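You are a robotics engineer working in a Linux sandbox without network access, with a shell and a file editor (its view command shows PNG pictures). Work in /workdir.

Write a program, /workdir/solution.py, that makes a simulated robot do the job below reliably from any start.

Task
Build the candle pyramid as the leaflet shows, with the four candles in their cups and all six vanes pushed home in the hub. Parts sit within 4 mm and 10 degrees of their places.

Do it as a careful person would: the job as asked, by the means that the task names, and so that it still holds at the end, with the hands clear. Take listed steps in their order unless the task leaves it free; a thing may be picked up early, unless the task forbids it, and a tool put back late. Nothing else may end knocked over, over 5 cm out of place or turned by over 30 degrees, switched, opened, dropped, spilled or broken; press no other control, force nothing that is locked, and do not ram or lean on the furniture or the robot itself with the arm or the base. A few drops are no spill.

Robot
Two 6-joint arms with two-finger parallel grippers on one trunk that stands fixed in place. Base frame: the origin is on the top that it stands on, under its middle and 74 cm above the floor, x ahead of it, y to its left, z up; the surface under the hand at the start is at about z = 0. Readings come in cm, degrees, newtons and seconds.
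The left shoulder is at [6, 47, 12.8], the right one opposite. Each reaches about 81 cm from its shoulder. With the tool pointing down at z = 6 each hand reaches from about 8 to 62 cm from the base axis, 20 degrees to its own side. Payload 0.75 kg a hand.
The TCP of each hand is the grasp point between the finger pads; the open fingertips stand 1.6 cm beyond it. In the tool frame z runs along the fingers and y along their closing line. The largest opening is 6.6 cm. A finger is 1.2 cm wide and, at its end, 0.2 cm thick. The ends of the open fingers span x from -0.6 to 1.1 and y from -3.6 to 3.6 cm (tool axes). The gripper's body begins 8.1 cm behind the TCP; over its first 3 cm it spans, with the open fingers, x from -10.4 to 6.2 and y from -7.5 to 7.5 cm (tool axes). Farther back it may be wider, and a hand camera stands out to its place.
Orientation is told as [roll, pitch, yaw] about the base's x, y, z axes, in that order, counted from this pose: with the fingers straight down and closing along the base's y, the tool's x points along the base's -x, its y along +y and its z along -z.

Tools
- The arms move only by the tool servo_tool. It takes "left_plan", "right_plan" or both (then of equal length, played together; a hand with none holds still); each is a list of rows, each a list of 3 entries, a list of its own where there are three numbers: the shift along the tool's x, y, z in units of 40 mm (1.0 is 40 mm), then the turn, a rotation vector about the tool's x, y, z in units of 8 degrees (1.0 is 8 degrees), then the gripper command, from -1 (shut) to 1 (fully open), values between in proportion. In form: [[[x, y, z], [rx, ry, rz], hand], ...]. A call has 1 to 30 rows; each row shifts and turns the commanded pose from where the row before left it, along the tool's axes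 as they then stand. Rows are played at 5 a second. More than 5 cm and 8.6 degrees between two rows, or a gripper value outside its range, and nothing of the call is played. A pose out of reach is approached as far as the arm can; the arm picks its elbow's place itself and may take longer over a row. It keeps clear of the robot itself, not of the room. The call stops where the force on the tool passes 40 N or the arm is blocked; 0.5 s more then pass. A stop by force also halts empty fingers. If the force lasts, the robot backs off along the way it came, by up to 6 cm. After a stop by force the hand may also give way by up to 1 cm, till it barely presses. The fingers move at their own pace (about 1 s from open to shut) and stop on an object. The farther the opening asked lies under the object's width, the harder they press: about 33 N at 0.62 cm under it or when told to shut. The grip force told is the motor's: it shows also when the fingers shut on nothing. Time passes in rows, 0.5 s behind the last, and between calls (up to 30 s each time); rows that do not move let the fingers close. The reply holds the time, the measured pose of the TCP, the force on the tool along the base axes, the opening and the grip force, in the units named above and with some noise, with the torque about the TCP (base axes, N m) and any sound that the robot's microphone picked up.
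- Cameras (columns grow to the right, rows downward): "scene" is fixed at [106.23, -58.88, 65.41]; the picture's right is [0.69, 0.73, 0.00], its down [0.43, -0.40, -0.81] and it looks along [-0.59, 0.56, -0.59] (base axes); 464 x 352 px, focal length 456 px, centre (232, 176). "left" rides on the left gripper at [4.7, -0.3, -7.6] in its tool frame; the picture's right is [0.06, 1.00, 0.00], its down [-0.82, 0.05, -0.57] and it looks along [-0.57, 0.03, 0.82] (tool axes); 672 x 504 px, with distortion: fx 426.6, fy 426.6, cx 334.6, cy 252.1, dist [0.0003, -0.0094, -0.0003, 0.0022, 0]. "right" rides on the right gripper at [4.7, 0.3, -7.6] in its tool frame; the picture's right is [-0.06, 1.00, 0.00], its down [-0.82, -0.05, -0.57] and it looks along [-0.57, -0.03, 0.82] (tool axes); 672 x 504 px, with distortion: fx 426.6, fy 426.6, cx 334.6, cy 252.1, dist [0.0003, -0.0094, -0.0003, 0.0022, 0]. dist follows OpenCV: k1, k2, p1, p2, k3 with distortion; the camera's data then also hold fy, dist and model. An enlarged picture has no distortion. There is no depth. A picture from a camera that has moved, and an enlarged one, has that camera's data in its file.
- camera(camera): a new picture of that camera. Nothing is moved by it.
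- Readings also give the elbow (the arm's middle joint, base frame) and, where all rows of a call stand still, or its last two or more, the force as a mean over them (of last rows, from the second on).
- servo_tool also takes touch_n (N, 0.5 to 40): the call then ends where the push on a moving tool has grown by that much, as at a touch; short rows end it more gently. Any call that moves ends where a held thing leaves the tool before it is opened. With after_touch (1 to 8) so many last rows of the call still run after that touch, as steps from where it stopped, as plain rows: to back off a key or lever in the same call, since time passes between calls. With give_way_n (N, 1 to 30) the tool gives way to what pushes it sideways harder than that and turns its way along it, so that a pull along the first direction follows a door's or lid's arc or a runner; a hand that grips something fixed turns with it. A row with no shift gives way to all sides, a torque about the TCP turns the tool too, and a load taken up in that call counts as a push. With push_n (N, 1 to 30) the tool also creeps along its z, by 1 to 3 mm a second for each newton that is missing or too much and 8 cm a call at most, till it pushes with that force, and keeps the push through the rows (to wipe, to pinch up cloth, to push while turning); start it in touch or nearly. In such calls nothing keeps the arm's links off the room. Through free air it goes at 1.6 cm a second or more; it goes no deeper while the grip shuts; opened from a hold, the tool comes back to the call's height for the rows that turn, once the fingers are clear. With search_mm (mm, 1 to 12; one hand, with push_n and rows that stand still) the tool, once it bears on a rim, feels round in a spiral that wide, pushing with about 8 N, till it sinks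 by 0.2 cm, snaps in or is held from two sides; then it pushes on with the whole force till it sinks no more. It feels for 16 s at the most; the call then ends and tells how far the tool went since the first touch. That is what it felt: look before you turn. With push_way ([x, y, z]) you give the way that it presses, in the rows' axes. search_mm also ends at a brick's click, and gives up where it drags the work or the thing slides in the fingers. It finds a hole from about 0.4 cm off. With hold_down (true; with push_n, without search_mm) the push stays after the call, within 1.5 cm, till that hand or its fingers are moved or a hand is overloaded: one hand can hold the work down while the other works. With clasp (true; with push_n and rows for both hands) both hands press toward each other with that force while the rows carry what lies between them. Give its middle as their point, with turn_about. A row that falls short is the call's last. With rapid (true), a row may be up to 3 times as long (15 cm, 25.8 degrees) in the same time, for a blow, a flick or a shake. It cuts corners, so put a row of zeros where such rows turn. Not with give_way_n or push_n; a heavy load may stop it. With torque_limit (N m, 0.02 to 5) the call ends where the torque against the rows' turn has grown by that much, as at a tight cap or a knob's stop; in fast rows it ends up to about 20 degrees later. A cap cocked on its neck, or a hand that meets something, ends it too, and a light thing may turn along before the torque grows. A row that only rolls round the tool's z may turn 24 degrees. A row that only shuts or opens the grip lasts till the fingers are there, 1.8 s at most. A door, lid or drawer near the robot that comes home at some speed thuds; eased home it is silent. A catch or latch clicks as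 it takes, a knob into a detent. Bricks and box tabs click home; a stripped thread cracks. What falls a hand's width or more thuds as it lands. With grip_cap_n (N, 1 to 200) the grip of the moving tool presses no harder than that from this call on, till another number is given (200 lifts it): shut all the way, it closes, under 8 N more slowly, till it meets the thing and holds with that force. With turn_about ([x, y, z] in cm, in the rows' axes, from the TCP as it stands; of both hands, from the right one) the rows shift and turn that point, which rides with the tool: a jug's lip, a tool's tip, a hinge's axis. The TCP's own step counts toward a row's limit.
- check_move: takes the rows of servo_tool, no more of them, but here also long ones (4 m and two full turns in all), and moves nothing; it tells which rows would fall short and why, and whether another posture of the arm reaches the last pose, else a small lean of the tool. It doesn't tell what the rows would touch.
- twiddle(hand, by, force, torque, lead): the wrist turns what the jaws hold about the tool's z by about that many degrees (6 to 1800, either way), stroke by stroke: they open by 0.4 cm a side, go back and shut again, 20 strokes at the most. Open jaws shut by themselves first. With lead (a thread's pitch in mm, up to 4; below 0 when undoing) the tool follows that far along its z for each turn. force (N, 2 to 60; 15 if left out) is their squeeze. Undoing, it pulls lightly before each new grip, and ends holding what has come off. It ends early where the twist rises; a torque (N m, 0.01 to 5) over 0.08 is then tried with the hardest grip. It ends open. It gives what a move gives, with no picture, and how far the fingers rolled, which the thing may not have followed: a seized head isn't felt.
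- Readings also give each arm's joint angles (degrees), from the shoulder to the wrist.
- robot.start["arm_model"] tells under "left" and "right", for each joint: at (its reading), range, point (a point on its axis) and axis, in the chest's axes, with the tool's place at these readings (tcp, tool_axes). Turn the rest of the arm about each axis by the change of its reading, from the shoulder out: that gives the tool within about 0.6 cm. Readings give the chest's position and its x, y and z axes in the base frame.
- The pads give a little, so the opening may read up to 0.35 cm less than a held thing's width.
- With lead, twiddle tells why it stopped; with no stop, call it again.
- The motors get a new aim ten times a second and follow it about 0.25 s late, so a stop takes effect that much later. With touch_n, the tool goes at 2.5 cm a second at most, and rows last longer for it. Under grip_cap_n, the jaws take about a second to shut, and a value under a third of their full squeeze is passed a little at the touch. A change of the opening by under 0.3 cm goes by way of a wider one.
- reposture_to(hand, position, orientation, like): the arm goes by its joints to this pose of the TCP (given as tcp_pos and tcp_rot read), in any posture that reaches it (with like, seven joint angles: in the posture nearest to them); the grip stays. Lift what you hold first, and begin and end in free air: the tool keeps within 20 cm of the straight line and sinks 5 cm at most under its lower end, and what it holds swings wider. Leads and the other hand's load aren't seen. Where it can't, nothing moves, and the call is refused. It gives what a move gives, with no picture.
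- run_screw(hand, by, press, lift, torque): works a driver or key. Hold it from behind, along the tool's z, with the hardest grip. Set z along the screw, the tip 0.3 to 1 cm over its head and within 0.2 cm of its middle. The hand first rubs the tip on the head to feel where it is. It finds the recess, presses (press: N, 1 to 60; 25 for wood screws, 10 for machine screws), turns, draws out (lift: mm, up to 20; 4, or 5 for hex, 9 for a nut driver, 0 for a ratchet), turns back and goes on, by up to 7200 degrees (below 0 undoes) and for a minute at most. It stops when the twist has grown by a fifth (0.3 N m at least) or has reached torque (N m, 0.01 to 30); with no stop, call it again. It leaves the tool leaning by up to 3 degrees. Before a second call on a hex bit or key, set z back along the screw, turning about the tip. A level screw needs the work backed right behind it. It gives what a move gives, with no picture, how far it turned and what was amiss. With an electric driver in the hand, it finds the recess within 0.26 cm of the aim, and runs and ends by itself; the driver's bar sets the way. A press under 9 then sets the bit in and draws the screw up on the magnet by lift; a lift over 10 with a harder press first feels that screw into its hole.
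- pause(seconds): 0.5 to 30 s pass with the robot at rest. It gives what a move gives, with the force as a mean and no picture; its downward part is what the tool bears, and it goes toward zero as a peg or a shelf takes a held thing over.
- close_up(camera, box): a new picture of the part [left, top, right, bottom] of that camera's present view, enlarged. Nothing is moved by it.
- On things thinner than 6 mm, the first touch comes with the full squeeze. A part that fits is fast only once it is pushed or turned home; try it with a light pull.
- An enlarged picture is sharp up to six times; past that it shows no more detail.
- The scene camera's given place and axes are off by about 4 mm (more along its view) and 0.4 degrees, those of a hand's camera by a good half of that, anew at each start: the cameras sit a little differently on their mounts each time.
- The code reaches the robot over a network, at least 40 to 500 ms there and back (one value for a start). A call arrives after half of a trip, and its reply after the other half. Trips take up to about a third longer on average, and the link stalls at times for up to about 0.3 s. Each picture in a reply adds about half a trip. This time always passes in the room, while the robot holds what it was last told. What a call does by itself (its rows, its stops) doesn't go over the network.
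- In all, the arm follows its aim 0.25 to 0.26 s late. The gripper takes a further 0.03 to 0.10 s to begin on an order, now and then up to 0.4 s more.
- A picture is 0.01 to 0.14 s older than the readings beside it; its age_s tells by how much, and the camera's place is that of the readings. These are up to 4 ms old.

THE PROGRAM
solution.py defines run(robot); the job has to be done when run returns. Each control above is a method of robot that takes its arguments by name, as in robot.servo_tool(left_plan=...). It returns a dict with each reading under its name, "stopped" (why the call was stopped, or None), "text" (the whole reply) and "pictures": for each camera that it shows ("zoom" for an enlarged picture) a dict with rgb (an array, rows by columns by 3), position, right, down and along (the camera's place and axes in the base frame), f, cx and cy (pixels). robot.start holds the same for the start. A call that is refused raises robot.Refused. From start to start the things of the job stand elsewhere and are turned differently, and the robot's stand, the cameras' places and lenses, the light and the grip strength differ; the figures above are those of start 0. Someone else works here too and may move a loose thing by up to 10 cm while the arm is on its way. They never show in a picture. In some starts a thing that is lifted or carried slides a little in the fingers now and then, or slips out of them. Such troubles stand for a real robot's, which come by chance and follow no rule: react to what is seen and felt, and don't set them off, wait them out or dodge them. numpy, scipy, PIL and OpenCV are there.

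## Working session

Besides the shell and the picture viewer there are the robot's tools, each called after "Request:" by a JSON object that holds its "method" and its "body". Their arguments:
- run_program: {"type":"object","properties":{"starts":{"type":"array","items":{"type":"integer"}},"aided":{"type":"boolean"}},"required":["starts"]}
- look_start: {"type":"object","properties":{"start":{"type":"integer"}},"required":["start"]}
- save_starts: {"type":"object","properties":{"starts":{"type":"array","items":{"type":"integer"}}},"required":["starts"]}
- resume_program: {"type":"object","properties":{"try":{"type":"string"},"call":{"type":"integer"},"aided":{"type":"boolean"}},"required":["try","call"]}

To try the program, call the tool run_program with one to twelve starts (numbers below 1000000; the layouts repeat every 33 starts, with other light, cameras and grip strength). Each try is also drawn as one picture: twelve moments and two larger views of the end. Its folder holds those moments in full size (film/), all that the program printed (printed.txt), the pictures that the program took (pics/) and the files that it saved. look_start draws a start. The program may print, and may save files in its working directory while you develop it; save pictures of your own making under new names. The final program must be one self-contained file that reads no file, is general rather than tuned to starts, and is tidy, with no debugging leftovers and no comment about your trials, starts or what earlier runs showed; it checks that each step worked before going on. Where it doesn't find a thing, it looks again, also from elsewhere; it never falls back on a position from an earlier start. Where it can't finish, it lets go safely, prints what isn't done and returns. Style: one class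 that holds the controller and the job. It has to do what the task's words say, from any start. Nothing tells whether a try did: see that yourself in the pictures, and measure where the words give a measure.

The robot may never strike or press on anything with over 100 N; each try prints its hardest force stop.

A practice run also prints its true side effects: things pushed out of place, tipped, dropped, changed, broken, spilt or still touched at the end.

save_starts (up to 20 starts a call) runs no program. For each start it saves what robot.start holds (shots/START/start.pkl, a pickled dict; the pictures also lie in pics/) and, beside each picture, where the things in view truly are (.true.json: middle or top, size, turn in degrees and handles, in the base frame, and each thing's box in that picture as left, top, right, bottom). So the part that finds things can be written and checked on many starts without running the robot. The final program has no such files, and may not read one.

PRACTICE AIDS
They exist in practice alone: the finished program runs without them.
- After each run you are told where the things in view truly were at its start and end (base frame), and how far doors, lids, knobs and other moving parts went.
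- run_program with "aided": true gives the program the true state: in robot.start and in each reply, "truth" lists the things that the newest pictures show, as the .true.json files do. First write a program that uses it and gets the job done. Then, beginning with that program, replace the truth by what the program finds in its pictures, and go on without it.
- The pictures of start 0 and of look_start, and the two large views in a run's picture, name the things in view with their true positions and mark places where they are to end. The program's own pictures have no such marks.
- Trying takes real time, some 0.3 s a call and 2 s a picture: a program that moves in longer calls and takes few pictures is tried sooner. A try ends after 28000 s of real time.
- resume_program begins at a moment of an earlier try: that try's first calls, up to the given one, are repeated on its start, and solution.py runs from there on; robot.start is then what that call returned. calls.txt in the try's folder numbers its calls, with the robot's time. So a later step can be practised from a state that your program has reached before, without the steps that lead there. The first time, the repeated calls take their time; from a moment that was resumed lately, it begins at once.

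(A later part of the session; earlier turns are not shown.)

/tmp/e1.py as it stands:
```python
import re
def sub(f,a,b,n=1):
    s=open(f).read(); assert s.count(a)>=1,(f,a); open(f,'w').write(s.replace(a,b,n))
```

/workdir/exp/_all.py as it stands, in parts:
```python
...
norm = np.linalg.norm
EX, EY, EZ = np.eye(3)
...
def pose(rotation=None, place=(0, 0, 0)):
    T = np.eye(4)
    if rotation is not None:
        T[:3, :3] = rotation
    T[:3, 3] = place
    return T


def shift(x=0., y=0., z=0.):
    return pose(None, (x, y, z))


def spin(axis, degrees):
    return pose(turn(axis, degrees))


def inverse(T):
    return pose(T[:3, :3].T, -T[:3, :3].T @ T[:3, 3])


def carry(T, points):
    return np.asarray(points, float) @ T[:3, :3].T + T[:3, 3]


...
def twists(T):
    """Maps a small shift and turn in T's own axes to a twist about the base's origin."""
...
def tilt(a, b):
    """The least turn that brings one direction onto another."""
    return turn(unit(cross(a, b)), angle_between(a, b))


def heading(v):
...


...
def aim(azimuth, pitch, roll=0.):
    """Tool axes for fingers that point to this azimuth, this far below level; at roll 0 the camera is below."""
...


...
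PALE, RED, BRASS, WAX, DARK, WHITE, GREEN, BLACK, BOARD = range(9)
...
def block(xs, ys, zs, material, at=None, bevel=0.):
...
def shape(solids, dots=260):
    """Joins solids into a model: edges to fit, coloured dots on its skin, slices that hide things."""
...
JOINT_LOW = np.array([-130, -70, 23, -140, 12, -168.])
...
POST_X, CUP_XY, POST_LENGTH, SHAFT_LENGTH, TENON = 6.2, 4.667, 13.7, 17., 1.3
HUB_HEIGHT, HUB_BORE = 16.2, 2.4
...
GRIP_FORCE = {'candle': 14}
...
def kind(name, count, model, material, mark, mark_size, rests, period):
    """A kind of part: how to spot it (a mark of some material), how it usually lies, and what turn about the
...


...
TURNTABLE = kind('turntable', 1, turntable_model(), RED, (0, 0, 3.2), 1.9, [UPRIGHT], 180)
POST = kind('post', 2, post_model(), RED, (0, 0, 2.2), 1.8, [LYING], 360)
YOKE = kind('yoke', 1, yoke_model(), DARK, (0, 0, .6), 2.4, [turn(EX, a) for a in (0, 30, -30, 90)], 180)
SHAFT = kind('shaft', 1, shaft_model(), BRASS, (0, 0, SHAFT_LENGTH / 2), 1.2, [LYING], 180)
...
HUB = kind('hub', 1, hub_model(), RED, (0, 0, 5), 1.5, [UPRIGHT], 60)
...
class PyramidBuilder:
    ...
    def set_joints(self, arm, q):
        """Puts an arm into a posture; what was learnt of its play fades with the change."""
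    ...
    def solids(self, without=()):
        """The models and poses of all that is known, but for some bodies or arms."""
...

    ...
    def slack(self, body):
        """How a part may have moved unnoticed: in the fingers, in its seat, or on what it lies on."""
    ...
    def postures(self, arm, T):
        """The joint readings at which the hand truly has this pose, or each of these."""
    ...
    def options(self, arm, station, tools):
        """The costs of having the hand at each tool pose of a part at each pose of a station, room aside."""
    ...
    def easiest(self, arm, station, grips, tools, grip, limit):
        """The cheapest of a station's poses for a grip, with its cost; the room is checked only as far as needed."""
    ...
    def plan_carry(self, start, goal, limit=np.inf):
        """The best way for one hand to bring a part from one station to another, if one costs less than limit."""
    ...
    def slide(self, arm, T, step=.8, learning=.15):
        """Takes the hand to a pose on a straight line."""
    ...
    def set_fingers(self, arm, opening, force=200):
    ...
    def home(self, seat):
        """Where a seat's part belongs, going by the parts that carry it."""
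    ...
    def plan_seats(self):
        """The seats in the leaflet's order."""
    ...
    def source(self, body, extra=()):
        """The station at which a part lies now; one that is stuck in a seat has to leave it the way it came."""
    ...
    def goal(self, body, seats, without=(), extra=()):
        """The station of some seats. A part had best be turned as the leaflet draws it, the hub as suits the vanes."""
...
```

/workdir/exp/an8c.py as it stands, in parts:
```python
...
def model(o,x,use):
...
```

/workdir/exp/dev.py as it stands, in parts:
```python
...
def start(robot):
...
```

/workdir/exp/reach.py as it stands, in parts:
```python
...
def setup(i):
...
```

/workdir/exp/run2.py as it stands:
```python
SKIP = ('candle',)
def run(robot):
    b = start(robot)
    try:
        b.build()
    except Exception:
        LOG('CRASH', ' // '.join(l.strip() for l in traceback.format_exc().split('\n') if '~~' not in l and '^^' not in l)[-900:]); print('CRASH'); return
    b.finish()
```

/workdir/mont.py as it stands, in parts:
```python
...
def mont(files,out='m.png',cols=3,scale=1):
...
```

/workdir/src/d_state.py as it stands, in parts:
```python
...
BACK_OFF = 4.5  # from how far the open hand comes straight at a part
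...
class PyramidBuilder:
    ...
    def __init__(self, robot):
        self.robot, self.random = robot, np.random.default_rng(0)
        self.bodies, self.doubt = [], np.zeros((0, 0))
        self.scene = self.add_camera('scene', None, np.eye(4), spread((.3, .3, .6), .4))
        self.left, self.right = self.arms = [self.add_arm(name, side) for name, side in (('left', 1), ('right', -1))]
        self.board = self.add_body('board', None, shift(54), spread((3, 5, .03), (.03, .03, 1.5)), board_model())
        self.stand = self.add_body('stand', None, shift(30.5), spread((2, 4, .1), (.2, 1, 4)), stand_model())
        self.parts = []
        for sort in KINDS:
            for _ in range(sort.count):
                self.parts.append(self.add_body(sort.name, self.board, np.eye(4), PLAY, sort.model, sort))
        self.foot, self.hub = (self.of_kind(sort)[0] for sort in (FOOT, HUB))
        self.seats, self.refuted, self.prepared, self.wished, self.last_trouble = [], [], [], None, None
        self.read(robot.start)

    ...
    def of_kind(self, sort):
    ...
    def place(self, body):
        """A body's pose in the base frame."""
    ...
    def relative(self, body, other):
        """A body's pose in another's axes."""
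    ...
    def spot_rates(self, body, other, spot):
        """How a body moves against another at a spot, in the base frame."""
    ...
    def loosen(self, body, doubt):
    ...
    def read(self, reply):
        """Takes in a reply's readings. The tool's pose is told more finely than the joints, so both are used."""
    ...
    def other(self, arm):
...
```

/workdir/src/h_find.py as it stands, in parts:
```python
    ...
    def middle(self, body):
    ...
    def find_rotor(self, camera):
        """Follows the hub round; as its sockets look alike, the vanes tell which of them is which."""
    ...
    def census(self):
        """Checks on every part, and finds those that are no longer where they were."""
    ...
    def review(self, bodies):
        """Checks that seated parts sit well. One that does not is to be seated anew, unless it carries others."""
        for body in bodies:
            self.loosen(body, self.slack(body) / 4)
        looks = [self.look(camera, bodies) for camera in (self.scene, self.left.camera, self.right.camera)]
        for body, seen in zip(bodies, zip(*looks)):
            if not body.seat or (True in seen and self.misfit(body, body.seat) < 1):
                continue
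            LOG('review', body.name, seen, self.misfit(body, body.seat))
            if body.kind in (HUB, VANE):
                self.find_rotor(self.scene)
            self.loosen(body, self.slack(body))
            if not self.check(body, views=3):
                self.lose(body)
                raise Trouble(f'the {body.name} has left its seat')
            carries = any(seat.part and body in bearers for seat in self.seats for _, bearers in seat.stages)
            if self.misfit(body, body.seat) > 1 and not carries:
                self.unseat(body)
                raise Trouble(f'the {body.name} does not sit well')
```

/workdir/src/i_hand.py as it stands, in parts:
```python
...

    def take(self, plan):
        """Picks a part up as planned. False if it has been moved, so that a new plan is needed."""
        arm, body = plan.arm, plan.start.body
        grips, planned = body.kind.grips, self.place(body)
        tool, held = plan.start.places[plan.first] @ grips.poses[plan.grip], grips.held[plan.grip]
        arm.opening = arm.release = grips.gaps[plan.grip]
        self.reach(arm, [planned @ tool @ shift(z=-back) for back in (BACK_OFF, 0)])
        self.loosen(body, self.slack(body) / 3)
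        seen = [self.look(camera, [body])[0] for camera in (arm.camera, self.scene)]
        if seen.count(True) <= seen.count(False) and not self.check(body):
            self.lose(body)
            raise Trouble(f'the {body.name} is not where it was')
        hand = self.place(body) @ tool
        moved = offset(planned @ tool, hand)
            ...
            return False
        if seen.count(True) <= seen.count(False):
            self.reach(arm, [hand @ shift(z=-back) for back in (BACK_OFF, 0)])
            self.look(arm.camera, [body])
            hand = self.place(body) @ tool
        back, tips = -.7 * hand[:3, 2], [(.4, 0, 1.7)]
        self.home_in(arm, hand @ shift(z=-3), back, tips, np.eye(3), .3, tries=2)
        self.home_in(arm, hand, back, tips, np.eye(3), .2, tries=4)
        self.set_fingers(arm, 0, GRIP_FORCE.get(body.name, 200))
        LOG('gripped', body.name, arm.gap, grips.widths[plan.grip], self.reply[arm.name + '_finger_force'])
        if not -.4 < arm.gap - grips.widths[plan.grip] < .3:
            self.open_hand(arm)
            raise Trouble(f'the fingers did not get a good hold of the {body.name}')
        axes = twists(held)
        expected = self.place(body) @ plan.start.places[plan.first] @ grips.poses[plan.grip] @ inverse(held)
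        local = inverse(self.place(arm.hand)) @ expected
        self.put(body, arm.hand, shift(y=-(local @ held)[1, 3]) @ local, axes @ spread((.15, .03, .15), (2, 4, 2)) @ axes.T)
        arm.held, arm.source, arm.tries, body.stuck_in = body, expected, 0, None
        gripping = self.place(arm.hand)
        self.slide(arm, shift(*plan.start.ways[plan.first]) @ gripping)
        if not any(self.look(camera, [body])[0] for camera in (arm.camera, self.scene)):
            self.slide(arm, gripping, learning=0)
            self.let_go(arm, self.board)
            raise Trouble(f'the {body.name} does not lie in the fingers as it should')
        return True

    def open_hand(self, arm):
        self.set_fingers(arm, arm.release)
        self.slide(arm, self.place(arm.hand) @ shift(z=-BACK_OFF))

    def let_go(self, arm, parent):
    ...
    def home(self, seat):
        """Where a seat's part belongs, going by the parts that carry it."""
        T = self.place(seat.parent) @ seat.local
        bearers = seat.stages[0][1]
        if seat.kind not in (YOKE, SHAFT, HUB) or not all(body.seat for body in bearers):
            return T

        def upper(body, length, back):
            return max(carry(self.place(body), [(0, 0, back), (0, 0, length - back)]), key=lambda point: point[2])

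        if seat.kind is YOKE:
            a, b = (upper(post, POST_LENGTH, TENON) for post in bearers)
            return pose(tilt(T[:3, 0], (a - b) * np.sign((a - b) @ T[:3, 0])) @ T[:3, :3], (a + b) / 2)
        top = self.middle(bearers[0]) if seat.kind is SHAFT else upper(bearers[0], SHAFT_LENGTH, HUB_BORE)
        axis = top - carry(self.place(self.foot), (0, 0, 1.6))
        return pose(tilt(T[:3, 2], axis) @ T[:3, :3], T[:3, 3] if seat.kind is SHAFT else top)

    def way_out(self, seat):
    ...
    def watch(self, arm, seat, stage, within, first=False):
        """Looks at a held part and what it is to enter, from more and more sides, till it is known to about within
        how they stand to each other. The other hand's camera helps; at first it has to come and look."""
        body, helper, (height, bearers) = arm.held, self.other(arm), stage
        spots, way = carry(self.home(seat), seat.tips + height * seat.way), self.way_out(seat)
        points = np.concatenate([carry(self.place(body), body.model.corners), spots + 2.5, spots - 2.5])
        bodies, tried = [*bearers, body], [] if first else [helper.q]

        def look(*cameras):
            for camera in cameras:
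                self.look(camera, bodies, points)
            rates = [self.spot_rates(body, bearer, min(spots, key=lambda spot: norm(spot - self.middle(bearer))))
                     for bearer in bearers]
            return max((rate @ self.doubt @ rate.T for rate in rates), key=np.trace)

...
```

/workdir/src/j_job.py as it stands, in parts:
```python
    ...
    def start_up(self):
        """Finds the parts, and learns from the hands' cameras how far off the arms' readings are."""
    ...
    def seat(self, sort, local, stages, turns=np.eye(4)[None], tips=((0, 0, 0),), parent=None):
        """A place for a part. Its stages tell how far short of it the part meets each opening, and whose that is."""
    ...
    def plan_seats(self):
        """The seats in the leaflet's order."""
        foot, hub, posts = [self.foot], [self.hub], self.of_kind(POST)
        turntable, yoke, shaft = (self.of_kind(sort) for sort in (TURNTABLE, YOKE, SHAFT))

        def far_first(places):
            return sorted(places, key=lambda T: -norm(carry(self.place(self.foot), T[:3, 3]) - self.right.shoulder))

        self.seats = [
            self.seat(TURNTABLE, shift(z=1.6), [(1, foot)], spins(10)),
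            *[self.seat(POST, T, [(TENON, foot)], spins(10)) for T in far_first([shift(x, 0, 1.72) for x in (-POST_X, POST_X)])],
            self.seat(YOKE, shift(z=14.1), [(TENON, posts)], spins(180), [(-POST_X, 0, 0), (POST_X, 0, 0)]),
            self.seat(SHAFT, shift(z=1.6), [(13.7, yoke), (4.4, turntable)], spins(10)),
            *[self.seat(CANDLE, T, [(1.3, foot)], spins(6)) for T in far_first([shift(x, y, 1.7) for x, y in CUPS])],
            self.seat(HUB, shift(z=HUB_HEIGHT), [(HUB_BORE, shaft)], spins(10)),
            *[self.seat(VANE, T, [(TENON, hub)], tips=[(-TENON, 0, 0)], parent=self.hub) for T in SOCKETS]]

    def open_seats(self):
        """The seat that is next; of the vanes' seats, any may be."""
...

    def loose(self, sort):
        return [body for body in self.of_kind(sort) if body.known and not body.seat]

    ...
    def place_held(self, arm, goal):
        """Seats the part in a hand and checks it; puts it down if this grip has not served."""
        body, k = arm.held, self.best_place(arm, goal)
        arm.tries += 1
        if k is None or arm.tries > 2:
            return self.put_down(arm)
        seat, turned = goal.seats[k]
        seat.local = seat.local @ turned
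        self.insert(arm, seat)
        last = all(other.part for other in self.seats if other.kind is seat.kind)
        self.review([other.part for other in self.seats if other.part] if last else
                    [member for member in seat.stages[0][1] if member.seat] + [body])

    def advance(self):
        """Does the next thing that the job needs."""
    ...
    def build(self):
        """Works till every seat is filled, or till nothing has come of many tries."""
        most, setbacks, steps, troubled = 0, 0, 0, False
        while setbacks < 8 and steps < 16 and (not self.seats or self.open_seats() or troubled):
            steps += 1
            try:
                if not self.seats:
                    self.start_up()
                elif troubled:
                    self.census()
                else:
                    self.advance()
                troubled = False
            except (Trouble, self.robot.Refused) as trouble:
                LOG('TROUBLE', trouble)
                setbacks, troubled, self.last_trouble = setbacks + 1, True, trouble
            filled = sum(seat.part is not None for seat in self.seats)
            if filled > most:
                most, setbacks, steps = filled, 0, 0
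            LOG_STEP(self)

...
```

```bash
cd /workdir; cat > /tmp/p1.py <<'E'
exec(open('/tmp/e1.py').read())
H='src/i_hand.py';J='src/j_job.py';F='src/h_find.py'
# grasp / take
sub(H,'''    def take(self, plan):
        """Picks a part up as planned. False if it has been moved, so that a new plan is needed."""
        arm, body = plan.arm, plan.start.body
        grips, planned = body.kind.grips, self.place(body)
        tool, held = plan.start.places[plan.first] @ grips.poses[plan.grip], grips.held[plan.grip]
''','''    def grasp(self, plan, force):
        """Shuts the fingers on a part as planned. False if it has been moved, so that a new plan is needed."""
        arm, body = plan.arm, plan.start.body
        grips, planned = body.kind.grips, self.place(body)
        tool = plan.start.places[plan.first] @ grips.poses[plan.grip]
''')
sub(H,"self.set_fingers(arm, 0, GRIP_FORCE.get(body.name, 200))","self.set_fingers(arm, 0, force)")
sub(H,'''hold of the {body.name}')
        axes = twists(held)
''','''hold of the {body.name}')
        return True

    def take(self, plan):
        """Picks a part up as planned. False if it has been moved."""
        arm, body = plan.arm, plan.start.body
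        if not self.grasp(plan, GRIP_FORCE.get(body.name, 200)):
            return False
        grips = body.kind.grips
        held, axes = grips.held[plan.grip], twists(grips.held[plan.grip])
''')
sub(H,'''        self.set_fingers(arm, arm.release)
        self.slide(arm, self.place(arm.hand) @ shift(z=-BACK_OFF))
''','''        """Opens the fingers and draws them back; the hand leans a little where the arm is too short for that."""
        self.set_fingers(arm, arm.release)
        ends = self.place(arm.hand) @ shift(z=-BACK_OFF) @ [spin(EY, lean) for lean in (0, 4, -4, 8, -8)]
        self.slide(arm, ends[np.argmax(self.postures(arm, ends)[:, 2] > JOINT_LOW[2] - 4)])
''')
sub(H,'''        def upper(body, length, back):
            return max(carry(self.place(body), [(0, 0, back), (0, 0, length - back)]), key=lambda point: point[2])

        if seat.kind is YOKE:
            a, b = (upper(post, POST_LENGTH, TENON) for post in bearers)
            return pose(tilt(T[:3, 0], (a - b) * np.sign((a - b) @ T[:3, 0])) @ T[:3, :3], (a + b) / 2)
        top = self.middle(bearers[0]) if seat.kind is SHAFT else upper(bearers[0], SHAFT_LENGTH, HUB_BORE)
        axis = top - carry(self.place(self.foot), (0, 0, 1.6))
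        return pose(tilt(T[:3, 2], axis) @ T[:3, :3], T[:3, 3] if seat.kind is SHAFT else top)
''','''        if seat.kind is YOKE:
            ends = [(0, 0, TENON), (0, 0, POST_LENGTH - TENON)]
            a, b = (max(carry(self.place(post), ends), key=lambda end: end[2]) for post in bearers)
            return pose(tilt(T[:3, 0], (a - b) * np.sign((a - b) @ T[:3, 0])) @ T[:3, :3], (a + b) / 2)
        bearing = carry(self.place(self.foot), (0, 0, 1.6))
        return pose(tilt(T[:3, 2], self.middle(bearers[0]) - bearing), bearing) @ shift(*-bearing) @ T
''')
sub(H,'''            return T

        if seat.kind is YOKE:''','''            return T
        if seat.kind is YOKE:''')
sub(H,'''        points = np.concatenate([carry(self.place(body), body.model.corners), spots + 2.5, spots - 2.5])
''','''        shown = [body] + [bearer for bearer in bearers if bearer.kind is YOKE]
        points = np.concatenate([carry(self.place(member), member.model.corners) for member in shown] + [spots + 2.5, spots - 2.5])
''')
sub(H,'''            rates = [self.spot_rates(body, bearer, min(spots, key=lambda spot: norm(spot - self.middle(bearer))))
                     for bearer in bearers]
''','''            rates = [self.spot_rates(body, bearer, self.middle(bearer) if bearer.kind is YOKE else
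                                     min(spots, key=lambda spot: norm(spot - self.middle(bearer)))) for bearer in bearers]
''')
open(H,'a').write('''
    def lean(self):
        """How far the hub stands beside the foot's axis."""
        return norm(self.relative(self.hub, self.foot)[:2, 3])

    def straighten(self):
        """Draws the loose frame upright by the hub, which stays down on the shaft."""
        hub = self.hub
        self.straightened += 1
        self.find_rotor(self.scene)
        station = self.station(hub, hub, HUB.alike, (0, 0, 0))
        plan = self.plan_carry(station, station, 25.)
        if plan and self.grasp(plan, 8):
            leaning = self.place(hub)
            hub.local = shift(z=HUB_HEIGHT) @ spin(EZ, heading(hub.local[:3, 0]))
            self.slide(plan.arm, self.place(hub) @ inverse(leaning) @ self.place(plan.arm.hand), .3)
            self.open_hand(plan.arm)
            for body in self.parts:
                self.loosen(body, self.slack(body) * (4 if body.kind in (POST, YOKE, SHAFT) else .5))
            self.review(self.seated())
''')
sub(J,"[(HUB_BORE, shaft)]","[(HUB_BORE, yoke)]")
sub(J,"turntable, yoke, shaft = (self.of_kind(sort) for sort in (TURNTABLE, YOKE, SHAFT))","turntable, yoke = self.of_kind(TURNTABLE), self.of_kind(YOKE)")
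sub(J,'''        self.review([other.part for other in self.seats if other.part] if last else
                    [member for member in seat.stages[0][1] if member.seat] + [body])
''','''        self.review(self.seated() if last else [member for member in seat.stages[0][1] if member.seat] + [body])
''')
sub(J,'''    def loose(self, sort):''','''    def seated(self):
        return [seat.part for seat in self.seats if seat.part]

    def loose(self, sort):''')
sub(J,'''        while setbacks < 8 and steps < 16 and (not self.seats or self.open_seats() or troubled):
            steps += 1
            try:
                if not self.seats:
                    self.start_up()
                elif troubled:
                    self.census()
                else:
                    self.advance()
''','''        while setbacks < 8 and steps < 16:
            steps += 1
            try:
                if not self.seats:
                    self.start_up()
                elif troubled:
                    self.census()
                elif self.open_seats():
                    self.advance()
                elif self.lean() > .3 and self.straightened < 3:
                    self.straighten()
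                else:
                    return
''')
sub(J,"filled = sum(seat.part is not None for seat in self.seats)","filled = len(self.seated())")
sub('src/d_state.py',"self.seats, self.refuted, self.prepared, self.wished, self.last_trouble = [], [], [], None, None","self.seats, self.refuted, self.prepared, self.wished = [], [], [], None\n        self.straightened, self.last_trouble = 0, None")
sub(F,"carries = any(seat.part and body in bearers for seat in self.seats for _, bearers in seat.stages)","""carries = (body.kind is SHAFT and self.hub.seat) or any(
                seat.part and body in bearers for seat in self.seats for _, bearers in seat.stages)""")
E
python3 /tmp/p1.py && ./build.sh exp/run2.py; sed -n 425,470p runs/027_start7/log.txt | cut -c1-260; ls runs/027_start7/pics | tail -150 | tr '\n' ' '
```

```text
built
[462 800s] plan vane left 0.27 direct
[462 800s] plan hub left 0.99 direct
[464 806s]   look left f427 hub+.74/z.6/s.6
[465 806s]   look scene f2363 hub+.86/z1.1/s.2
[465 806s] moved [0.01 0.02 0.  ] [-0.01  0.33  0.03]
[466 809s]   home_in [-0.12 -0.17  0.14]
[467 811s]   home_in [-0.05  0.08  0.11]
[468 812s] gripped hub 1.5 1.55 24.8
[470 814s]   look left f427 hub+.76/z.7/s.5
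[471 818s] TEXT servo_tool stopped in row 10 (left hand): the held thing left the tool; the commanded pose is now the measured one stopped in row 10 (left hand): the held thing left the tool; the commanded pose is now the measured one
[471 818s] LOST hub [39.82 -7.46 15.67]
[473 820s] TROUBLE the hub slipped out of the fingers
[473 820s] STEP 5 cpu 104 real 1805 MB 325
[486 830s]   look scene f394 foot+.90/z.9/s.5 turn+.85/z.7/s.5 post+.92/z.4/s.4 post+.91/z1.0/s.4 yoke+.95/z.5/s.8 shaf+.93/z1.9/s.5 cand+.84/z.9/s.7 cand+.80/z.6/s.7 cand+.84/z.7/s.7 cand+.87/z.6/s.8 vane+.97/z.8/s.9 vane+.95/z.7/s.9 vane+.95/z.6/s.9 vane+.92
[498 847s]   look left f427 foot+.85/z1.5/s.5 turn+.84/z.8/s.3 post+.89/z1.1/s.5 post?.77/z.7/s.0 yoke+.83/z.9/s.3 vane+.95/z1.5/s.8 vane+.95/z.5/s.8
[500 852s]   look right f427 foot+.84/z.6/s.5 turn+.80/z1.0/s.3 post+.83/z1.3/s.5 yoke+.87/z1.2/s.4 vane+.97/z1.8/s.5
[502 856s]   look left f427 vane+.96/z1.1/s.5 vane+.93/z.8/s.8 vane+.87/z1.5/s.8 vane+.96/z1.1/s.7 vane+.94/z2.6/s.8 vane+.96/z1.3/s.8
[504 860s]   look right f427 cand+.79/z1.0/s.9 cand-.63/z1.1/s1.0 cand+.72/z.6/s1.0
[506 866s]   look left f427 foot+.86/z.5/s.3 turn+.84/z1.0/s.4 post+.91/z.5/s.5 shaf+.95/z2.7/s.2 vane+.94/z.6/s.8 vane+.95/z.8/s.7
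[508 870s]   look right f427 foot+.89/z.6/s.4 turn+.87/z1.5/s.4 post+.87/z1.2/s.5 shaf+.89/z.2/s.3
[510 875s]   look left f427 foot+.88/z1.0/s.2 post?.75/z.2/s.0 vane+.95/z1.5/s.9 vane+.98/z1.4/s1.0
[512 881s]   look right f427 foot+.78/z1.2/s.3 turn+.78/z.9/s.1 post?.89/z.6/s.1 cand+.75/z1.7/s.9
[514 887s]   look left f427 vane+.91/z1.3/s.9 vane+.90/z1.9/s.9
[516 892s] STEP 5 cpu 113 real 1925 MB 325
[516 892s] TROUBLE the hub is not to be found
[516 892s] STEP 5 cpu 113 real 1925 MB 325
[528 903s]   look scene f394 foot+.90/z.8/s.5 turn+.85/z.9/s.5 post+.92/z.5/s.5 post+.93/z.5/s.4 yoke+.94/z.5/s.8 shaf+.92/z.7/s.5 cand+.83/z.9/s.7 cand+.80/z.6/s.7 cand+.84/z.8/s.7 cand+.84/z.6/s.8 vane+.95/z1.0/s.9 vane+.95/z.8/s.9 vane+.94/z.7/s.9 vane+.92/
[540 920s]   look left f427 foot+.89/z.6/s.5 turn+.82/z.8/s.3 post+.86/z.9/s.5 post?.75/z.6/s.0 yoke+.90/z.6/s.3 vane+.96/z.9/s.8 vane+.91/z.5/s.8
[542 924s]   look right f427 foot+.84/z.4/s.5 turn+.76/z.7/s.3 post+.83/z1.1/s.5 yoke+.87/z1.3/s.4 vane+.97/z1.6/s.5
[544 929s]   look left f427 vane+.99/z2.1/s.4 vane+.96/z2.0/s.8 vane+.96/z1.1/s.8 vane+.94/z1.1/s.8 vane+.94/z.8/s.8 vane+.95/z1.2/s.8
[546 933s]   look right f427 cand+.78/z.8/s.9 cand+.70/z1.1/s1.0 cand+.73/z.5/s1.0
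[548 938s]   look left f427 foot+.89/z.6/s.4 turn+.87/z.8/s.4 post+.89/z.6/s.5 shaf+.93/z1.0/s.4 vane+.95/z.4/s.8 vane+.94/z.7/s.7
[550 943s]   look right f427 foot+.87/z1.1/s.3 turn+.83/z1.5/s.4 post+.89/z1.0/s.5 shaf+.89/z.3/s.3
[552 948s]   look left f427 foot+.86/z1.0/s.2 post?.75/z.3/s.0 vane+.95/z1.5/s.9 vane+.98/z1.2/s1.0
[554 953s]   look right f427 foot+.78/z.6/s.3 turn+.75/z.6/s.1 post?.85/z.7/s.1 cand+.75/z.9/s.9
[556 959s]   look left f427 vane+.91/z1.3/s.9 vane+.90/z1.1/s.9
[558 965s] STEP 5 cpu 121 real 2040 MB 325
[558 965s] TROUBLE the hub is not to be found
[558 965s] STEP 5 cpu 121 real 2040 MB 325
[570 975s]   look scene f394 foot+.90/z.8/s.5 turn+.85/z.9/s.4 post+.92/z.4/s.5 post+.93/z.4/s.4 yoke+.95/z.6/s.8 shaf+.92/z1.8/s.5 cand+.84/z1.1/s.8 cand+.81/z.6/s.7 cand+.85/z.7/s.7 cand+.83/z.6/s.7 vane+.96/z1.0/s.9 vane+.96/z.8/s.9 vane+.95/z.8/s.9 vane+.9
[582 992s]   look left f427 foot+.87/z.7/s.5 turn+.80/z.8/s.3 post+.89/z.7/s.5 post?.84/z.4/s.0 yoke+.87/z.6/s.3 vane+.95/z.8/s.8 vane+.94/z.4/s.8
[584 997s]   look right f427 foot+.84/z.5/s.5 turn+.77/z.7/s.3 post+.84/z1.1/s.5 yoke+.87/z1.3/s.4 vane+.99/z1.7/s.6
[586 1001s]   look left f427 vane+.96/z.2/s.5 vane+.94/z.6/s.8 vane+.95/z1.0/s.8 vane+.90/z.5/s.8 vane+.95/z.7/s.8 vane+.95/z.7/s.8
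[588 1006s]   look right f427 cand+.77/z.8/s.9 cand-.60/z.7/s1.0 cand+.73/z.4/s1.0
[590 1011s]   look left f427 foot+.86/z1.3/s.3 turn+.86/z1.2/s.4 post+.89/z.4/s.6 shaf+.87/z2.6/s.4 vane+.93/z.7/s.8 vane+.95/z.8/s.7
[592 1016s]   look right f427 foot+.88/z.5/s.3 turn+.87/z1.5/s.4 post+.86/z1.2/s.5 shaf+.92/z.6/s.3
535_zoom.json 535_zoom.png 536_zoom.json 536_zoom.png 537_zoom.json 537_zoom.png 538_zoom.json 538_zoom.png 539_zoom.json 539_zoom.png 541_left.json 541_left.png 543_right.json 543_right.png 545_left.json 545_left.png 547_right.json 547_right.png 549_left.json 549_left.png 551_right.json 551_right.png 553_left.json 553_left.png 556_right.json 556_right.png 558_left.json 558_left.png 560_right.json 560_right.png 563_scene.json 563_scene.png 564_zoom.json 564_zoom.png 565_zoom.json 565_zoom.png 566_zoom.json 566_zoom.png 567_zoom.json 567_zoom.png 568_zoom.json 568_zoom.png 569_zoom.json 569_zoom.png 570_zoom.json 570_zoom.png 571_zoom.json 571_zoom.png 572_zoom.json 572_zoom.png 573_scene.json 573_scene.png 574_zoom.json 574_zoom.png 575_zoom.json 575_zoom.png 576_zoom.json 576_zoom.png 577_zoom.json 577_zoom.png 578_zoom.json 578_zoom.png 579_zoom.json 579_zoom.png 580_zoom.json 580_zoom.png 581_zoom.json 581_zoom.png 582_zoom.json 582_zoom.png 584_left.json 584_left.png 586_right.json 586_right.png 588_left.json 588_left.png 590_right.json 590_right.png 592_left.json 592_left.png 594_right.json 594_right.png 596_left.json 596_left.png 598_right.json 598_right.png 601_left.json 601_left.png 603_right.json 603_right.png 606_scene.json 606_scene.png 607_zoom.json 607_zoom.png 608_zoom.json 608_zoom.png 609_zoom.json 609_zoom.png 610_zoom.json 610_zoom.png 611_zoom.json 611_zoom.png 612_zoom.json 612_zoom.png 613_zoom.json 613_zoom.png 614_zoom.json 614_zoom.png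 615_zoom.json 615_zoom.png 616_scene.json 616_scene.png 617_zoom.json 617_zoom.png 618_zoom.json 618_zoom.png 619_zoom.json 619_zoom.png 620_zoom.json 620_zoom.png 621_zoom.json 621_zoom.png 622_zoom.json 622_zoom.png 623_zoom.json 623_zoom.png 624_zoom.json 624_zoom.png 625_zoom.json 625_zoom.png 627_left.json 627_left.png 629_right.json 629_right.png 631_left.json 631_left.png 633_right.json 633_right.png 635_left.json 635_left.png 637_right.json 637_right.png 639_left.json 639_left.png 641_right.json 641_right.png 643_left.json 643_left.png 646_right.json 646_right.png 
```

```bash
cd /workdir; python3 mont.py 3 0.75 runs/027_start7/pics/{541_left,543_right,549_left,551_right,556_right,563_scene}.png; cat mont.py
```

```text
import sys
from PIL import Image
def mont(files,out='m.png',cols=3,scale=1):
    ims=[Image.open(f) if isinstance(f,str) else Image.fromarray(f) for f in files]
    if scale!=1: ims=[i.resize((int(i.width*scale),int(i.height*scale)),Image.LANCZOS) for i in ims]
    w=max(i.width for i in ims);h=max(i.height for i in ims);cols=min(cols,len(ims))
    W=Image.new('RGB',(w*cols,h*((len(ims)+cols-1)//cols)))
    for k,i in enumerate(ims): W.paste(i,((k%cols)*w,(k//cols)*h))
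    W.save(out)
if __name__=='__main__': mont(sys.argv[3:],cols=int(sys.argv[1]),scale=float(sys.argv[2]))
```

View /workdir/m.png

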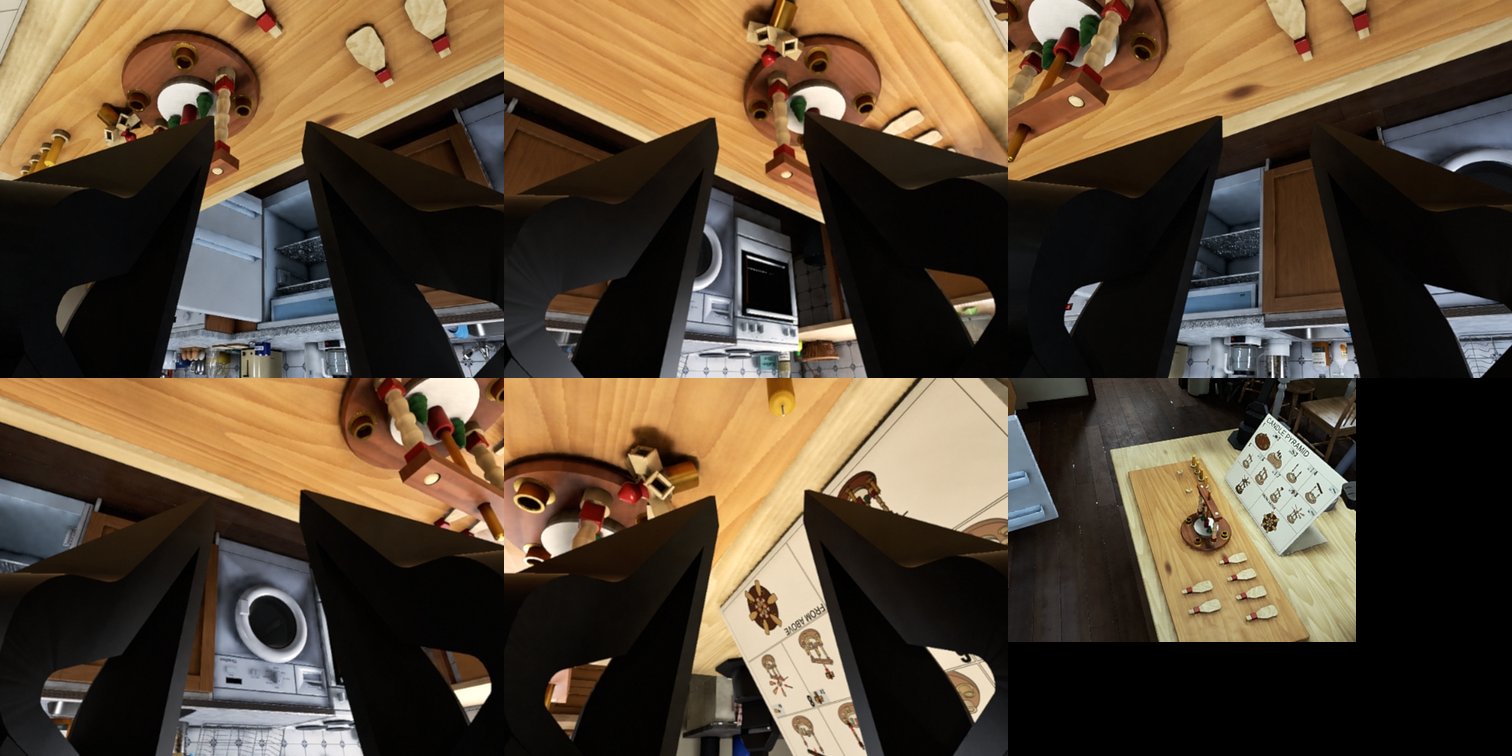

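```bash
cd /workdir; grep -c gripped runs/02[67]*/log.txt | tr '\n' ' '; grep -h "slipped\|left the tool" runs/*/log.txt | cut -c1-100; grep -l "left the tool" runs/*/log.txt; grep -h "not where it was" runs/*/log.txt | wc -l; cat exp/lay.py; cd exp; python3 lay.py | cut -c1-200
```

```text
runs/026_start0/log.txt:14 runs/026_start19/log.txt:16 runs/026_start2/log.txt:10 runs/026_start3/log.txt:14 runs/026_start7/log.txt:16 runs/027_start0/log.txt:13 runs/027_start10/log.txt:13 runs/027_start14/log.txt:12 runs/027_start2/log.txt:2 runs/027_start26/log.txt:9 runs/027_start3/log.txt:13 runs/027_start5/log.txt:4 runs/027_start7/log.txt:8 [176 263s] TROUBLE the yoke slipped out of the fingers
[177 264s] TEXT servo_tool stopped in row 1 (left hand): the held thing left the tool; the commanded
[177 264s] TROUBLE a move was stopped: stopped in row 1 (left hand): the held thing left the tool; t
[560 1071s] TROUBLE the hub slipped out of the fingers
[561 1072s] TEXT servo_tool stopped in row 1 (right hand): the held thing left the tool; the command
[561 1072s] TROUBLE a move was stopped: stopped in row 1 (right hand): the held thing left the tool;
[471 818s] TEXT servo_tool stopped in row 10 (left hand): the held thing left the tool; the commande
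[473 820s] TROUBLE the hub slipped out of the fingers
runs/026_start2/log.txt
runs/026_start7/log.txt
runs/027_start7/log.txt
3
from reach import *
for i in range(33):
    b=setup(i);T=truth(i);B=inverse(b.board.local);o=f'{i:2d} board({b.board.local[0,3]:.0f},{b.board.local[1,3]:.0f}) '
    for n in ('foot','yoke','hub','turntable'):
        for t in T:
            if NAME.get(t['name'])==n:
                c=carry(B,np.array(t['centre'],float));d=min(norm((np.array(t['centre'])-a.shoulder)[:2]) for a in b.arms)
                o+=f"{n[:2]}({c[0]:5.1f},{c[1]:5.1f},{c[2]:.1f}) d{d:.0f} "+(f"y{t['yaw']%180:3.0f} " if n in('yoke','foot') else '')+(f"T{t['tilt']} " if t['tilt']>3 else '')+'| '
    print(o)
 0 board(51,-2) fo( -3.4, -0.1,2.9) d62 y 90 | yo( 13.1,  7.6,2.0) d72 y121 | hu(-10.8,-14.7,4.4) d46 | tu( 10.6,-17.9,3.8) d62 | 
 1 board(52,5) fo( -0.0,  0.7,2.9) d62 y  6 | yo( 18.8,-20.0,1.2) d72 y 92 T90 | hu(-20.1,-32.9,3.0) d32 | tu(  7.4,-16.1,3.8) d64 | 
 2 board(57,6) fo( -6.6,  1.3,2.9) d60 y175 | yo( 10.1, -0.0,2.0) d74 y 90 | hu(-19.6,-35.4,2.4) d36 T60 | tu(  8.9,-18.2,3.8) d69 | 
 3 board(51,-5) fo( -3.1, -1.2,2.9) d59 y 10 | yo( 14.8,  5.8,2.0) d76 y 62 | hu(-17.8,-26.7,3.0) d31 | tu( 14.1,-23.9,3.8) d61 | 
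 4 board(52,5) fo( -7.1, -5.5,2.9) d61 y106 | yo( 13.6,  4.3,2.0) d71 y 54 | hu(-18.9,-32.2,3.0) d34 | tu( 14.1,-18.6,3.8) d69 | 
 5 board(52,5) fo( -3.1, -0.1,2.9) d60 y 90 | yo( 17.4, 16.6,1.5) d68 y 85 T29 | hu(-10.6,-14.6,4.4) d52 | tu( 14.8,-18.8,3.8) d69 | 
 6 board(53,5) fo( -3.2, -0.1,2.9) d61 y 91 | yo( 10.5,-13.3,2.0) d69 y 71 | hu(-10.6,-14.6,4.4) d52 | tu( 13.9,-35.1,3.8) d63 | 
 7 board(51,2) fo( -3.1, -0.1,2.9) d62 y 90 | yo( 13.4, -4.5,2.0) d73 y133 | hu( -7.1,-13.3,4.4) d52 | tu( 13.0,-18.5,3.8) d65 | 
 8 board(52,-1) fo( -7.5, -6.4,2.9) d55 y 90 | yo( 14.1, -2.2,2.0) d74 y 79 | hu( 18.8,-25.3,2.9) d67 T81 | tu(  7.4,-16.1,3.8) d60 | 
 9 board(52,5) fo( -3.8, -1.7,2.9) d61 y  3 | yo( 13.1, -7.2,2.0) d74 y 92 | hu(-20.5,-33.1,3.0) d32 | tu( 14.3,-26.5,3.8) d66 | 
10 board(52,6) fo( -3.1, -0.1,2.9) d60 y 89 | yo( 13.6,  0.0,2.0) d73 y 47 | hu(-10.7,-14.6,4.4) d52 | tu(  3.4,-17.4,3.8) d61 | 
11 board(53,3) fo( -3.1, -0.0,2.9) d62 y 92 | yo( 14.6,  2.4,2.0) d74 y100 | hu(-10.6,-14.6,4.4) d51 | tu( 12.1,-17.4,3.8) d68 | 
12 board(57,4) fo( -3.5, -0.1,2.9) d64 y 88 | yo( 14.5,  2.7,2.0) d77 y101 | hu(-18.7,-26.2,3.0) d41 | tu( 15.4,-17.2,3.8) d74 | 
13 board(52,-0) fo( -3.1, -0.1,2.9) d63 y 92 | yo(  9.1,  6.3,2.0) d68 y 95 | hu(-16.6,-30.4,4.4) d35 | tu( 14.5,-22.7,3.8) d66 | 
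14 board(53,5) fo( -3.0, -0.1,2.9) d61 y 91 | yo( 12.1,-16.1,2.0) d69 y153 | hu(-19.6,-27.8,2.4) d36 T60 | tu( 14.5,-27.0,3.8) d66 | 
15 board(52,-3) fo( -6.0, -0.0,2.9) d59 y177 | yo( 11.6, 13.3,2.0) d69 y174 | hu( 11.6,  4.2,4.4) d74 | tu( 11.5, -9.4,3.8) d67 | 
16 board(52,7) fo( -5.5,  0.2,2.9) d57 y170 | yo(  8.2,  8.5,2.0) d63 y 99 | hu(-10.7,-14.6,4.4) d53 | tu( 12.9,-15.2,3.8) d70 | 
17 board(52,4) fo( -3.4, -0.1,2.9) d60 y 88 | yo( 13.0, -2.4,2.0) d75 y121 | hu(-16.2,-27.0,4.4) d38 | tu( 15.8,-16.5,3.8) d70 | 
18 board(51,-6) fo( -3.2, -0.1,2.9) d59 y 89 | yo( 13.5,  5.7,2.0) d75 y 96 | hu(-20.9,-31.0,3.0) d26 | tu( 15.1,-22.9,3.8) d63 | 
19 board(52,-5) fo(  1.6, -2.7,2.9) d62 y148 | yo( 16.3,  0.2,2.0) d75 y 91 | hu(-20.0,-26.6,3.0) d30 | tu( 15.1,-28.8,3.8) d63 | 
20 board(57,-2) fo( -7.4, -6.2,2.9) d58 y 76 | yo( 10.5, -0.2,2.0) d75 y 89 | hu(-17.9,-30.7,3.0) d35 | tu( 10.2,-18.1,3.8) d66 | 
21 board(52,4) fo( -3.5, -0.1,2.9) d60 y 90 | yo( 10.9,  7.0,2.0) d67 y 65 | hu(-10.8,-14.7,4.4) d51 | tu( 12.2, -9.7,3.8) d71 | 
22 board(52,7) fo( -7.7,  0.2,2.9) d55 y  7 | yo( 11.8, -3.1,2.0) d72 y 80 | hu( -7.9,-45.1,3.0) d40 | tu(  7.3,-16.1,3.8) d66 | 
23 board(52,-4) fo( -3.6, -6.3,2.9) d56 y178 | yo( 10.5, -0.2,2.0) d71 y 92 | hu(-12.4,-44.0,3.0) d35 | tu( 14.6,-32.5,3.8) d62 | 
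24 board(52,4) fo(  5.1, -0.0,2.9) d67 y177 | yo( 18.5,  8.9,0.6) d73 y 89 | hu( 14.4,-26.0,4.4) d65 | tu(  7.3,-16.0,3.8) d64 | 
25 board(51,5) fo( -3.0, -0.1,2.9) d60 y 92 | yo( 14.0,  7.3,2.0) d68 y117 | hu(-10.6,-14.6,4.4) d51 | tu(  6.1,-16.1,3.8) d63 | 
26 board(52,6) fo( -9.3, -0.2,2.9) d55 y178 | yo( 10.2, -0.0,2.0) d69 y 91 | hu(  8.7,-14.6,4.4) d67 | tu(-17.9,-37.5,3.5) d33 T18 | 
27 board(57,-1) fo( -7.9, -3.8,2.9) d60 y  9 | yo(  5.6,-20.5,2.0) d62 y175 | hu(-17.8,-30.1,3.0) d37 | tu( 14.2,-28.0,3.8) d68 | 
28 board(56,-1) fo( -3.9, -5.8,2.9) d62 y 70 | yo( 11.0, 12.5,2.0) d70 y177 | hu(-19.0,-38.7,3.0) d33 | tu( 16.0,-21.4,3.8) d71 | 
29 board(52,6) fo( -3.4, -0.1,2.9) d59 y 89 | yo( 10.1,  0.1,2.0) d69 y 89 | hu( -4.1,-44.3,3.0) d42 | tu( 10.5,-18.5,3.8) d65 | 
30 board(52,5) fo( -3.1, -0.1,2.9) d60 y 90 | yo( 17.5,  2.4,1.5) d74 y 95 T29 | hu(-19.7,-35.6,3.0) d31 | tu( 10.9,-16.0,3.8) d67 | 
31 board(51,3) fo( -3.1, -0.1,2.9) d61 y 91 | yo( 10.4, -0.3,2.0) d70 y 91 | hu(-14.2,-44.2,3.0) d32 | tu(  9.2,-15.7,3.8) d64 | 
32 board(52,4) fo( -3.0, -0.1,2.9) d61 y 91 | yo( 14.0,  0.7,2.0) d74 y 87 | hu(-10.6,-14.5,4.4) d51 | tu( 15.6,-17.3,3.8) d71 | 
```

```bash
cd /workdir/exp; cat > t2.py <<'E'
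from reach import *
def top(b,name,marks=()):
    S=8;im=np.full((60*S,110*S,3),255,np.uint8)
    def px(p): return np.c_[(55-p[:,1])*S,(82-p[:,0])*S].astype(np.int32)
    for m,T in [(shape([block((-20,20),(-55,55),(0,.1),PALE)]),b.board.local)]+b.solids(b.arms):
        cv2.polylines(im,[cv2.convexHull(px(carry(T,m.corners)))],True,(0,0,0),1)
    cv2.putText(im,name,(5,20),0,.7,(255,0,0),2);return im
if __name__=='__main__':
    mont([top(setup(i),str(i)) for i in (28,8,27,24)],'/workdir/m.png',2,.8)
E
python3 t2.py; (timeout 500 python3 seq.py 28 8 > /tmp/s1.txt & timeout 500 python3 seq.py 27 1 > /tmp/s2.txt; wait); cut -c1-400 /tmp/s1.txt /tmp/s2.txt
```

```text
28 tuR1 poR3 poR2 TROUBLE:no hand can bring the yoke to its seat TROUBLE:no hand can bring the yoke to its seat TROUBLE:no hand can bring the yoke to its seat TROUBLE:no hand can bring the yoke to its seat TROUBLE:no hand can bring the yoke to its seat TROUBLE:no hand can bring the yoke to its seat TROUBLE:no hand can bring the yoke to its seat 51s UNDONE
8 yoR7>k33 tuR0 poR2 poR2 yoR1k0 shR3 caR1> caL2 caR0 caR1 caR0 TROUBLE:no hand can bring the hub to its seat TROUBLE:no hand can bring the hub to its seat TROUBLE:no hand can bring the hub to its seat TROUBLE:no hand can bring the hub to its seat TROUBLE:no hand can bring the hub to its seat TROUBLE:no hand can bring the hub to its seat TROUBLE:no hand can bring the hub to its seat 136s UNDONE
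27 tuR2 poR2 poR3 yoR0k0 shR3 caR7> caL1 caR0 TROUBLE:no hand can bring the candle to its seat TROUBLE:no hand can bring the candle to its seat TROUBLE:no hand can bring the candle to its seat TROUBLE:no hand can bring the candle to its seat TROUBLE:no hand can bring the candle to its seat TROUBLE:no hand can bring the candle to its seat TROUBLE:no hand can bring the candle to its seat 158s UNDONE
1 tuR2* poR5* poR2 TROUBLE:no hand can bring the yoke to its seat TROUBLE:no hand can bring the yoke to its seat TROUBLE:no hand can bring the yoke to its seat TROUBLE:no hand can bring the yoke to its seat TROUBLE:no hand can bring the yoke to its seat TROUBLE:no hand can bring the yoke to its seat TROUBLE:no hand can bring the yoke to its seat 83s UNDONE
```

View /workdir/m.png

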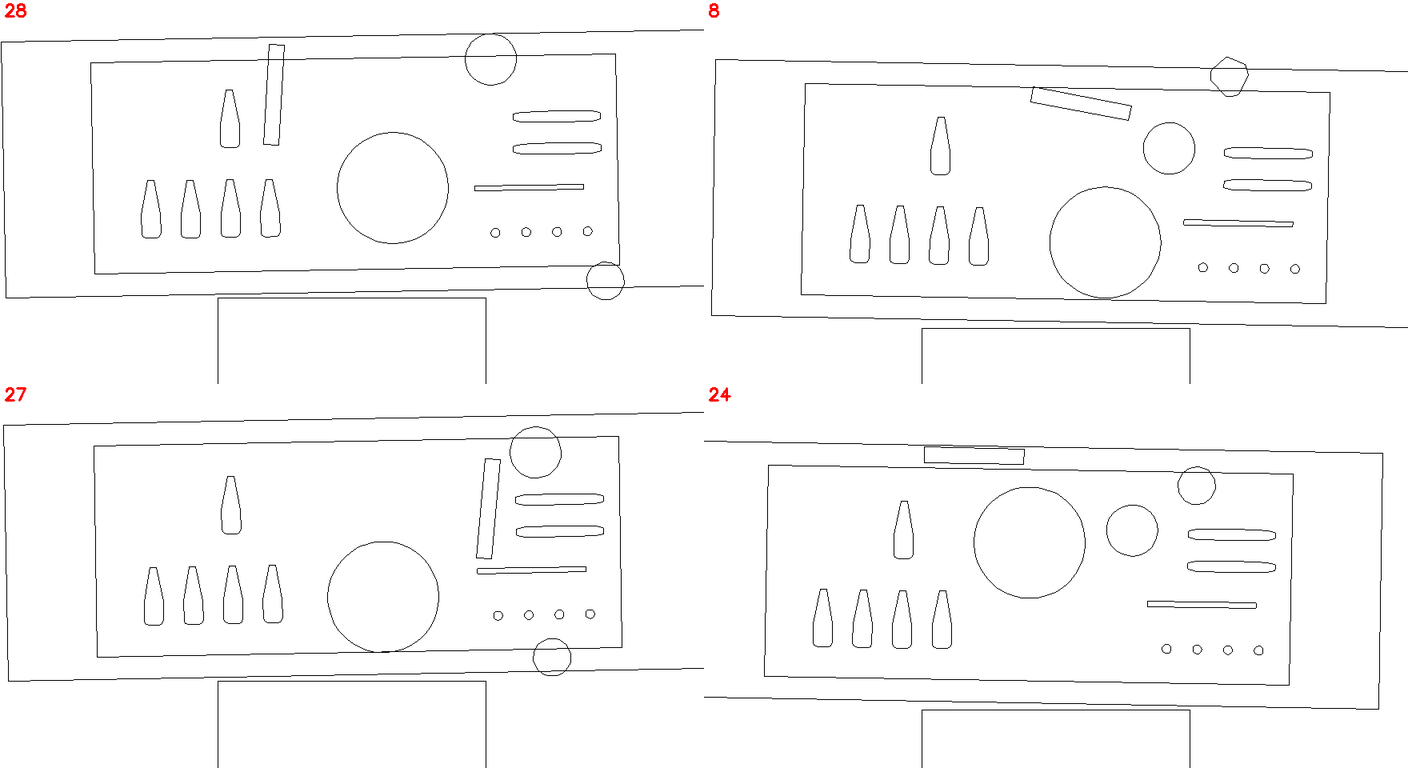

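```bash
cd /workdir/exp; cat > t3.py <<'E'
from reach import *
def stage(i,n):
    b=setup(i)
    for a in b.arms: b.set_joints(a,b.postures(a,pose(aim(-20*a.side,80),(28,36*a.side,30))))
    b.plan_seats()
    for s in b.seats[:n]:
        p=b.loose(s.kind)[0];s.part,p.seat=p,s;p.parent,p.local=s.parent,s.local
    return b
def why(b,st,tools,label):
    g=st.body.kind.grips
    for a in b.arms:
        o=b.options(a,st,tools);c=o.costs.min(0)+g.costs;n=np.isfinite(c).sum();best=[]
        for gr in np.argsort(c)[:min(n,600)]:
            k,x=b.easiest(a,st,g,tools,gr,50)
            if x<50: best.append((round(x+g.costs[gr],1),int(gr),bool(g.seats[gr])))
        print(label,a.name,'rough',n,'ok',len(best),'seating',sum(x[2] for x in best),sorted(best)[:3])
if __name__=='__main__':
  for i,n in ((28,3),(27,7),(8,9)):
    b=stage(i,n);s=b.open_seats();body=b.loose(s[0].kind)[0];g=body.kind.grips
    print(i,body.name,b.middle(body),b.home(s[0])[:3,3])
    why(b,b.source(body),g.poses,'take');why(b,b.goal(body,s),g.held,'put')
E
timeout 550 python3 t3.py
```

```text
28 yoke [67.2 12.2  2. ] [52.6  -6.4  15.52]
take left rough 3530 ok 442 seating 177 [(np.float64(0.7), 1198, True), (np.float64(0.7), 3298, False), (np.float64(0.9), 1196, True)]
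take right rough 0 ok 0 seating 0 []
put left rough 1794 ok 0 seating 0 []
put right rough 15584 ok 566 seating 377 [(np.float64(0.1), 1170, True), (np.float64(0.1), 1182, True), (np.float64(0.1), 3282, False)]
27 candle [ 45.89 -27.62   4.3 ] [43.36 -1.02  3.1 ]
take left rough 0 ok 0 seating 0 []
take right rough 246 ok 230 seating 230 [(np.float64(0.0), 0, True), (np.float64(0.0), 4, True), (np.float64(0.0), 8, True)]
put left rough 214 ok 196 seating 196 [(np.float64(0.1), 52, True), (np.float64(0.1), 60, True), (np.float64(0.1), 68, True)]
put right rough 102 ok 0 seating 0 []
8 hub [ 70.1 -27.1   2.9] [44.1 -7.7 17.6]
take left rough 0 ok 0 seating 0 []
take right rough 426 ok 131 seating 131 [(np.float64(0.3), 12450, True), (np.float64(0.5), 12020, True), (np.float64(0.5), 12030, True)]
put left rough 4968 ok 120 seating 120 [(np.float64(0.5), 160, True), (np.float64(0.5), 286, True), (np.float64(0.5), 592, True)]
put right rough 6912 ok 90 seating 90 [(np.float64(0.5), 172, True), (np.float64(0.5), 184, True), (np.float64(0.5), 262, True)]
```

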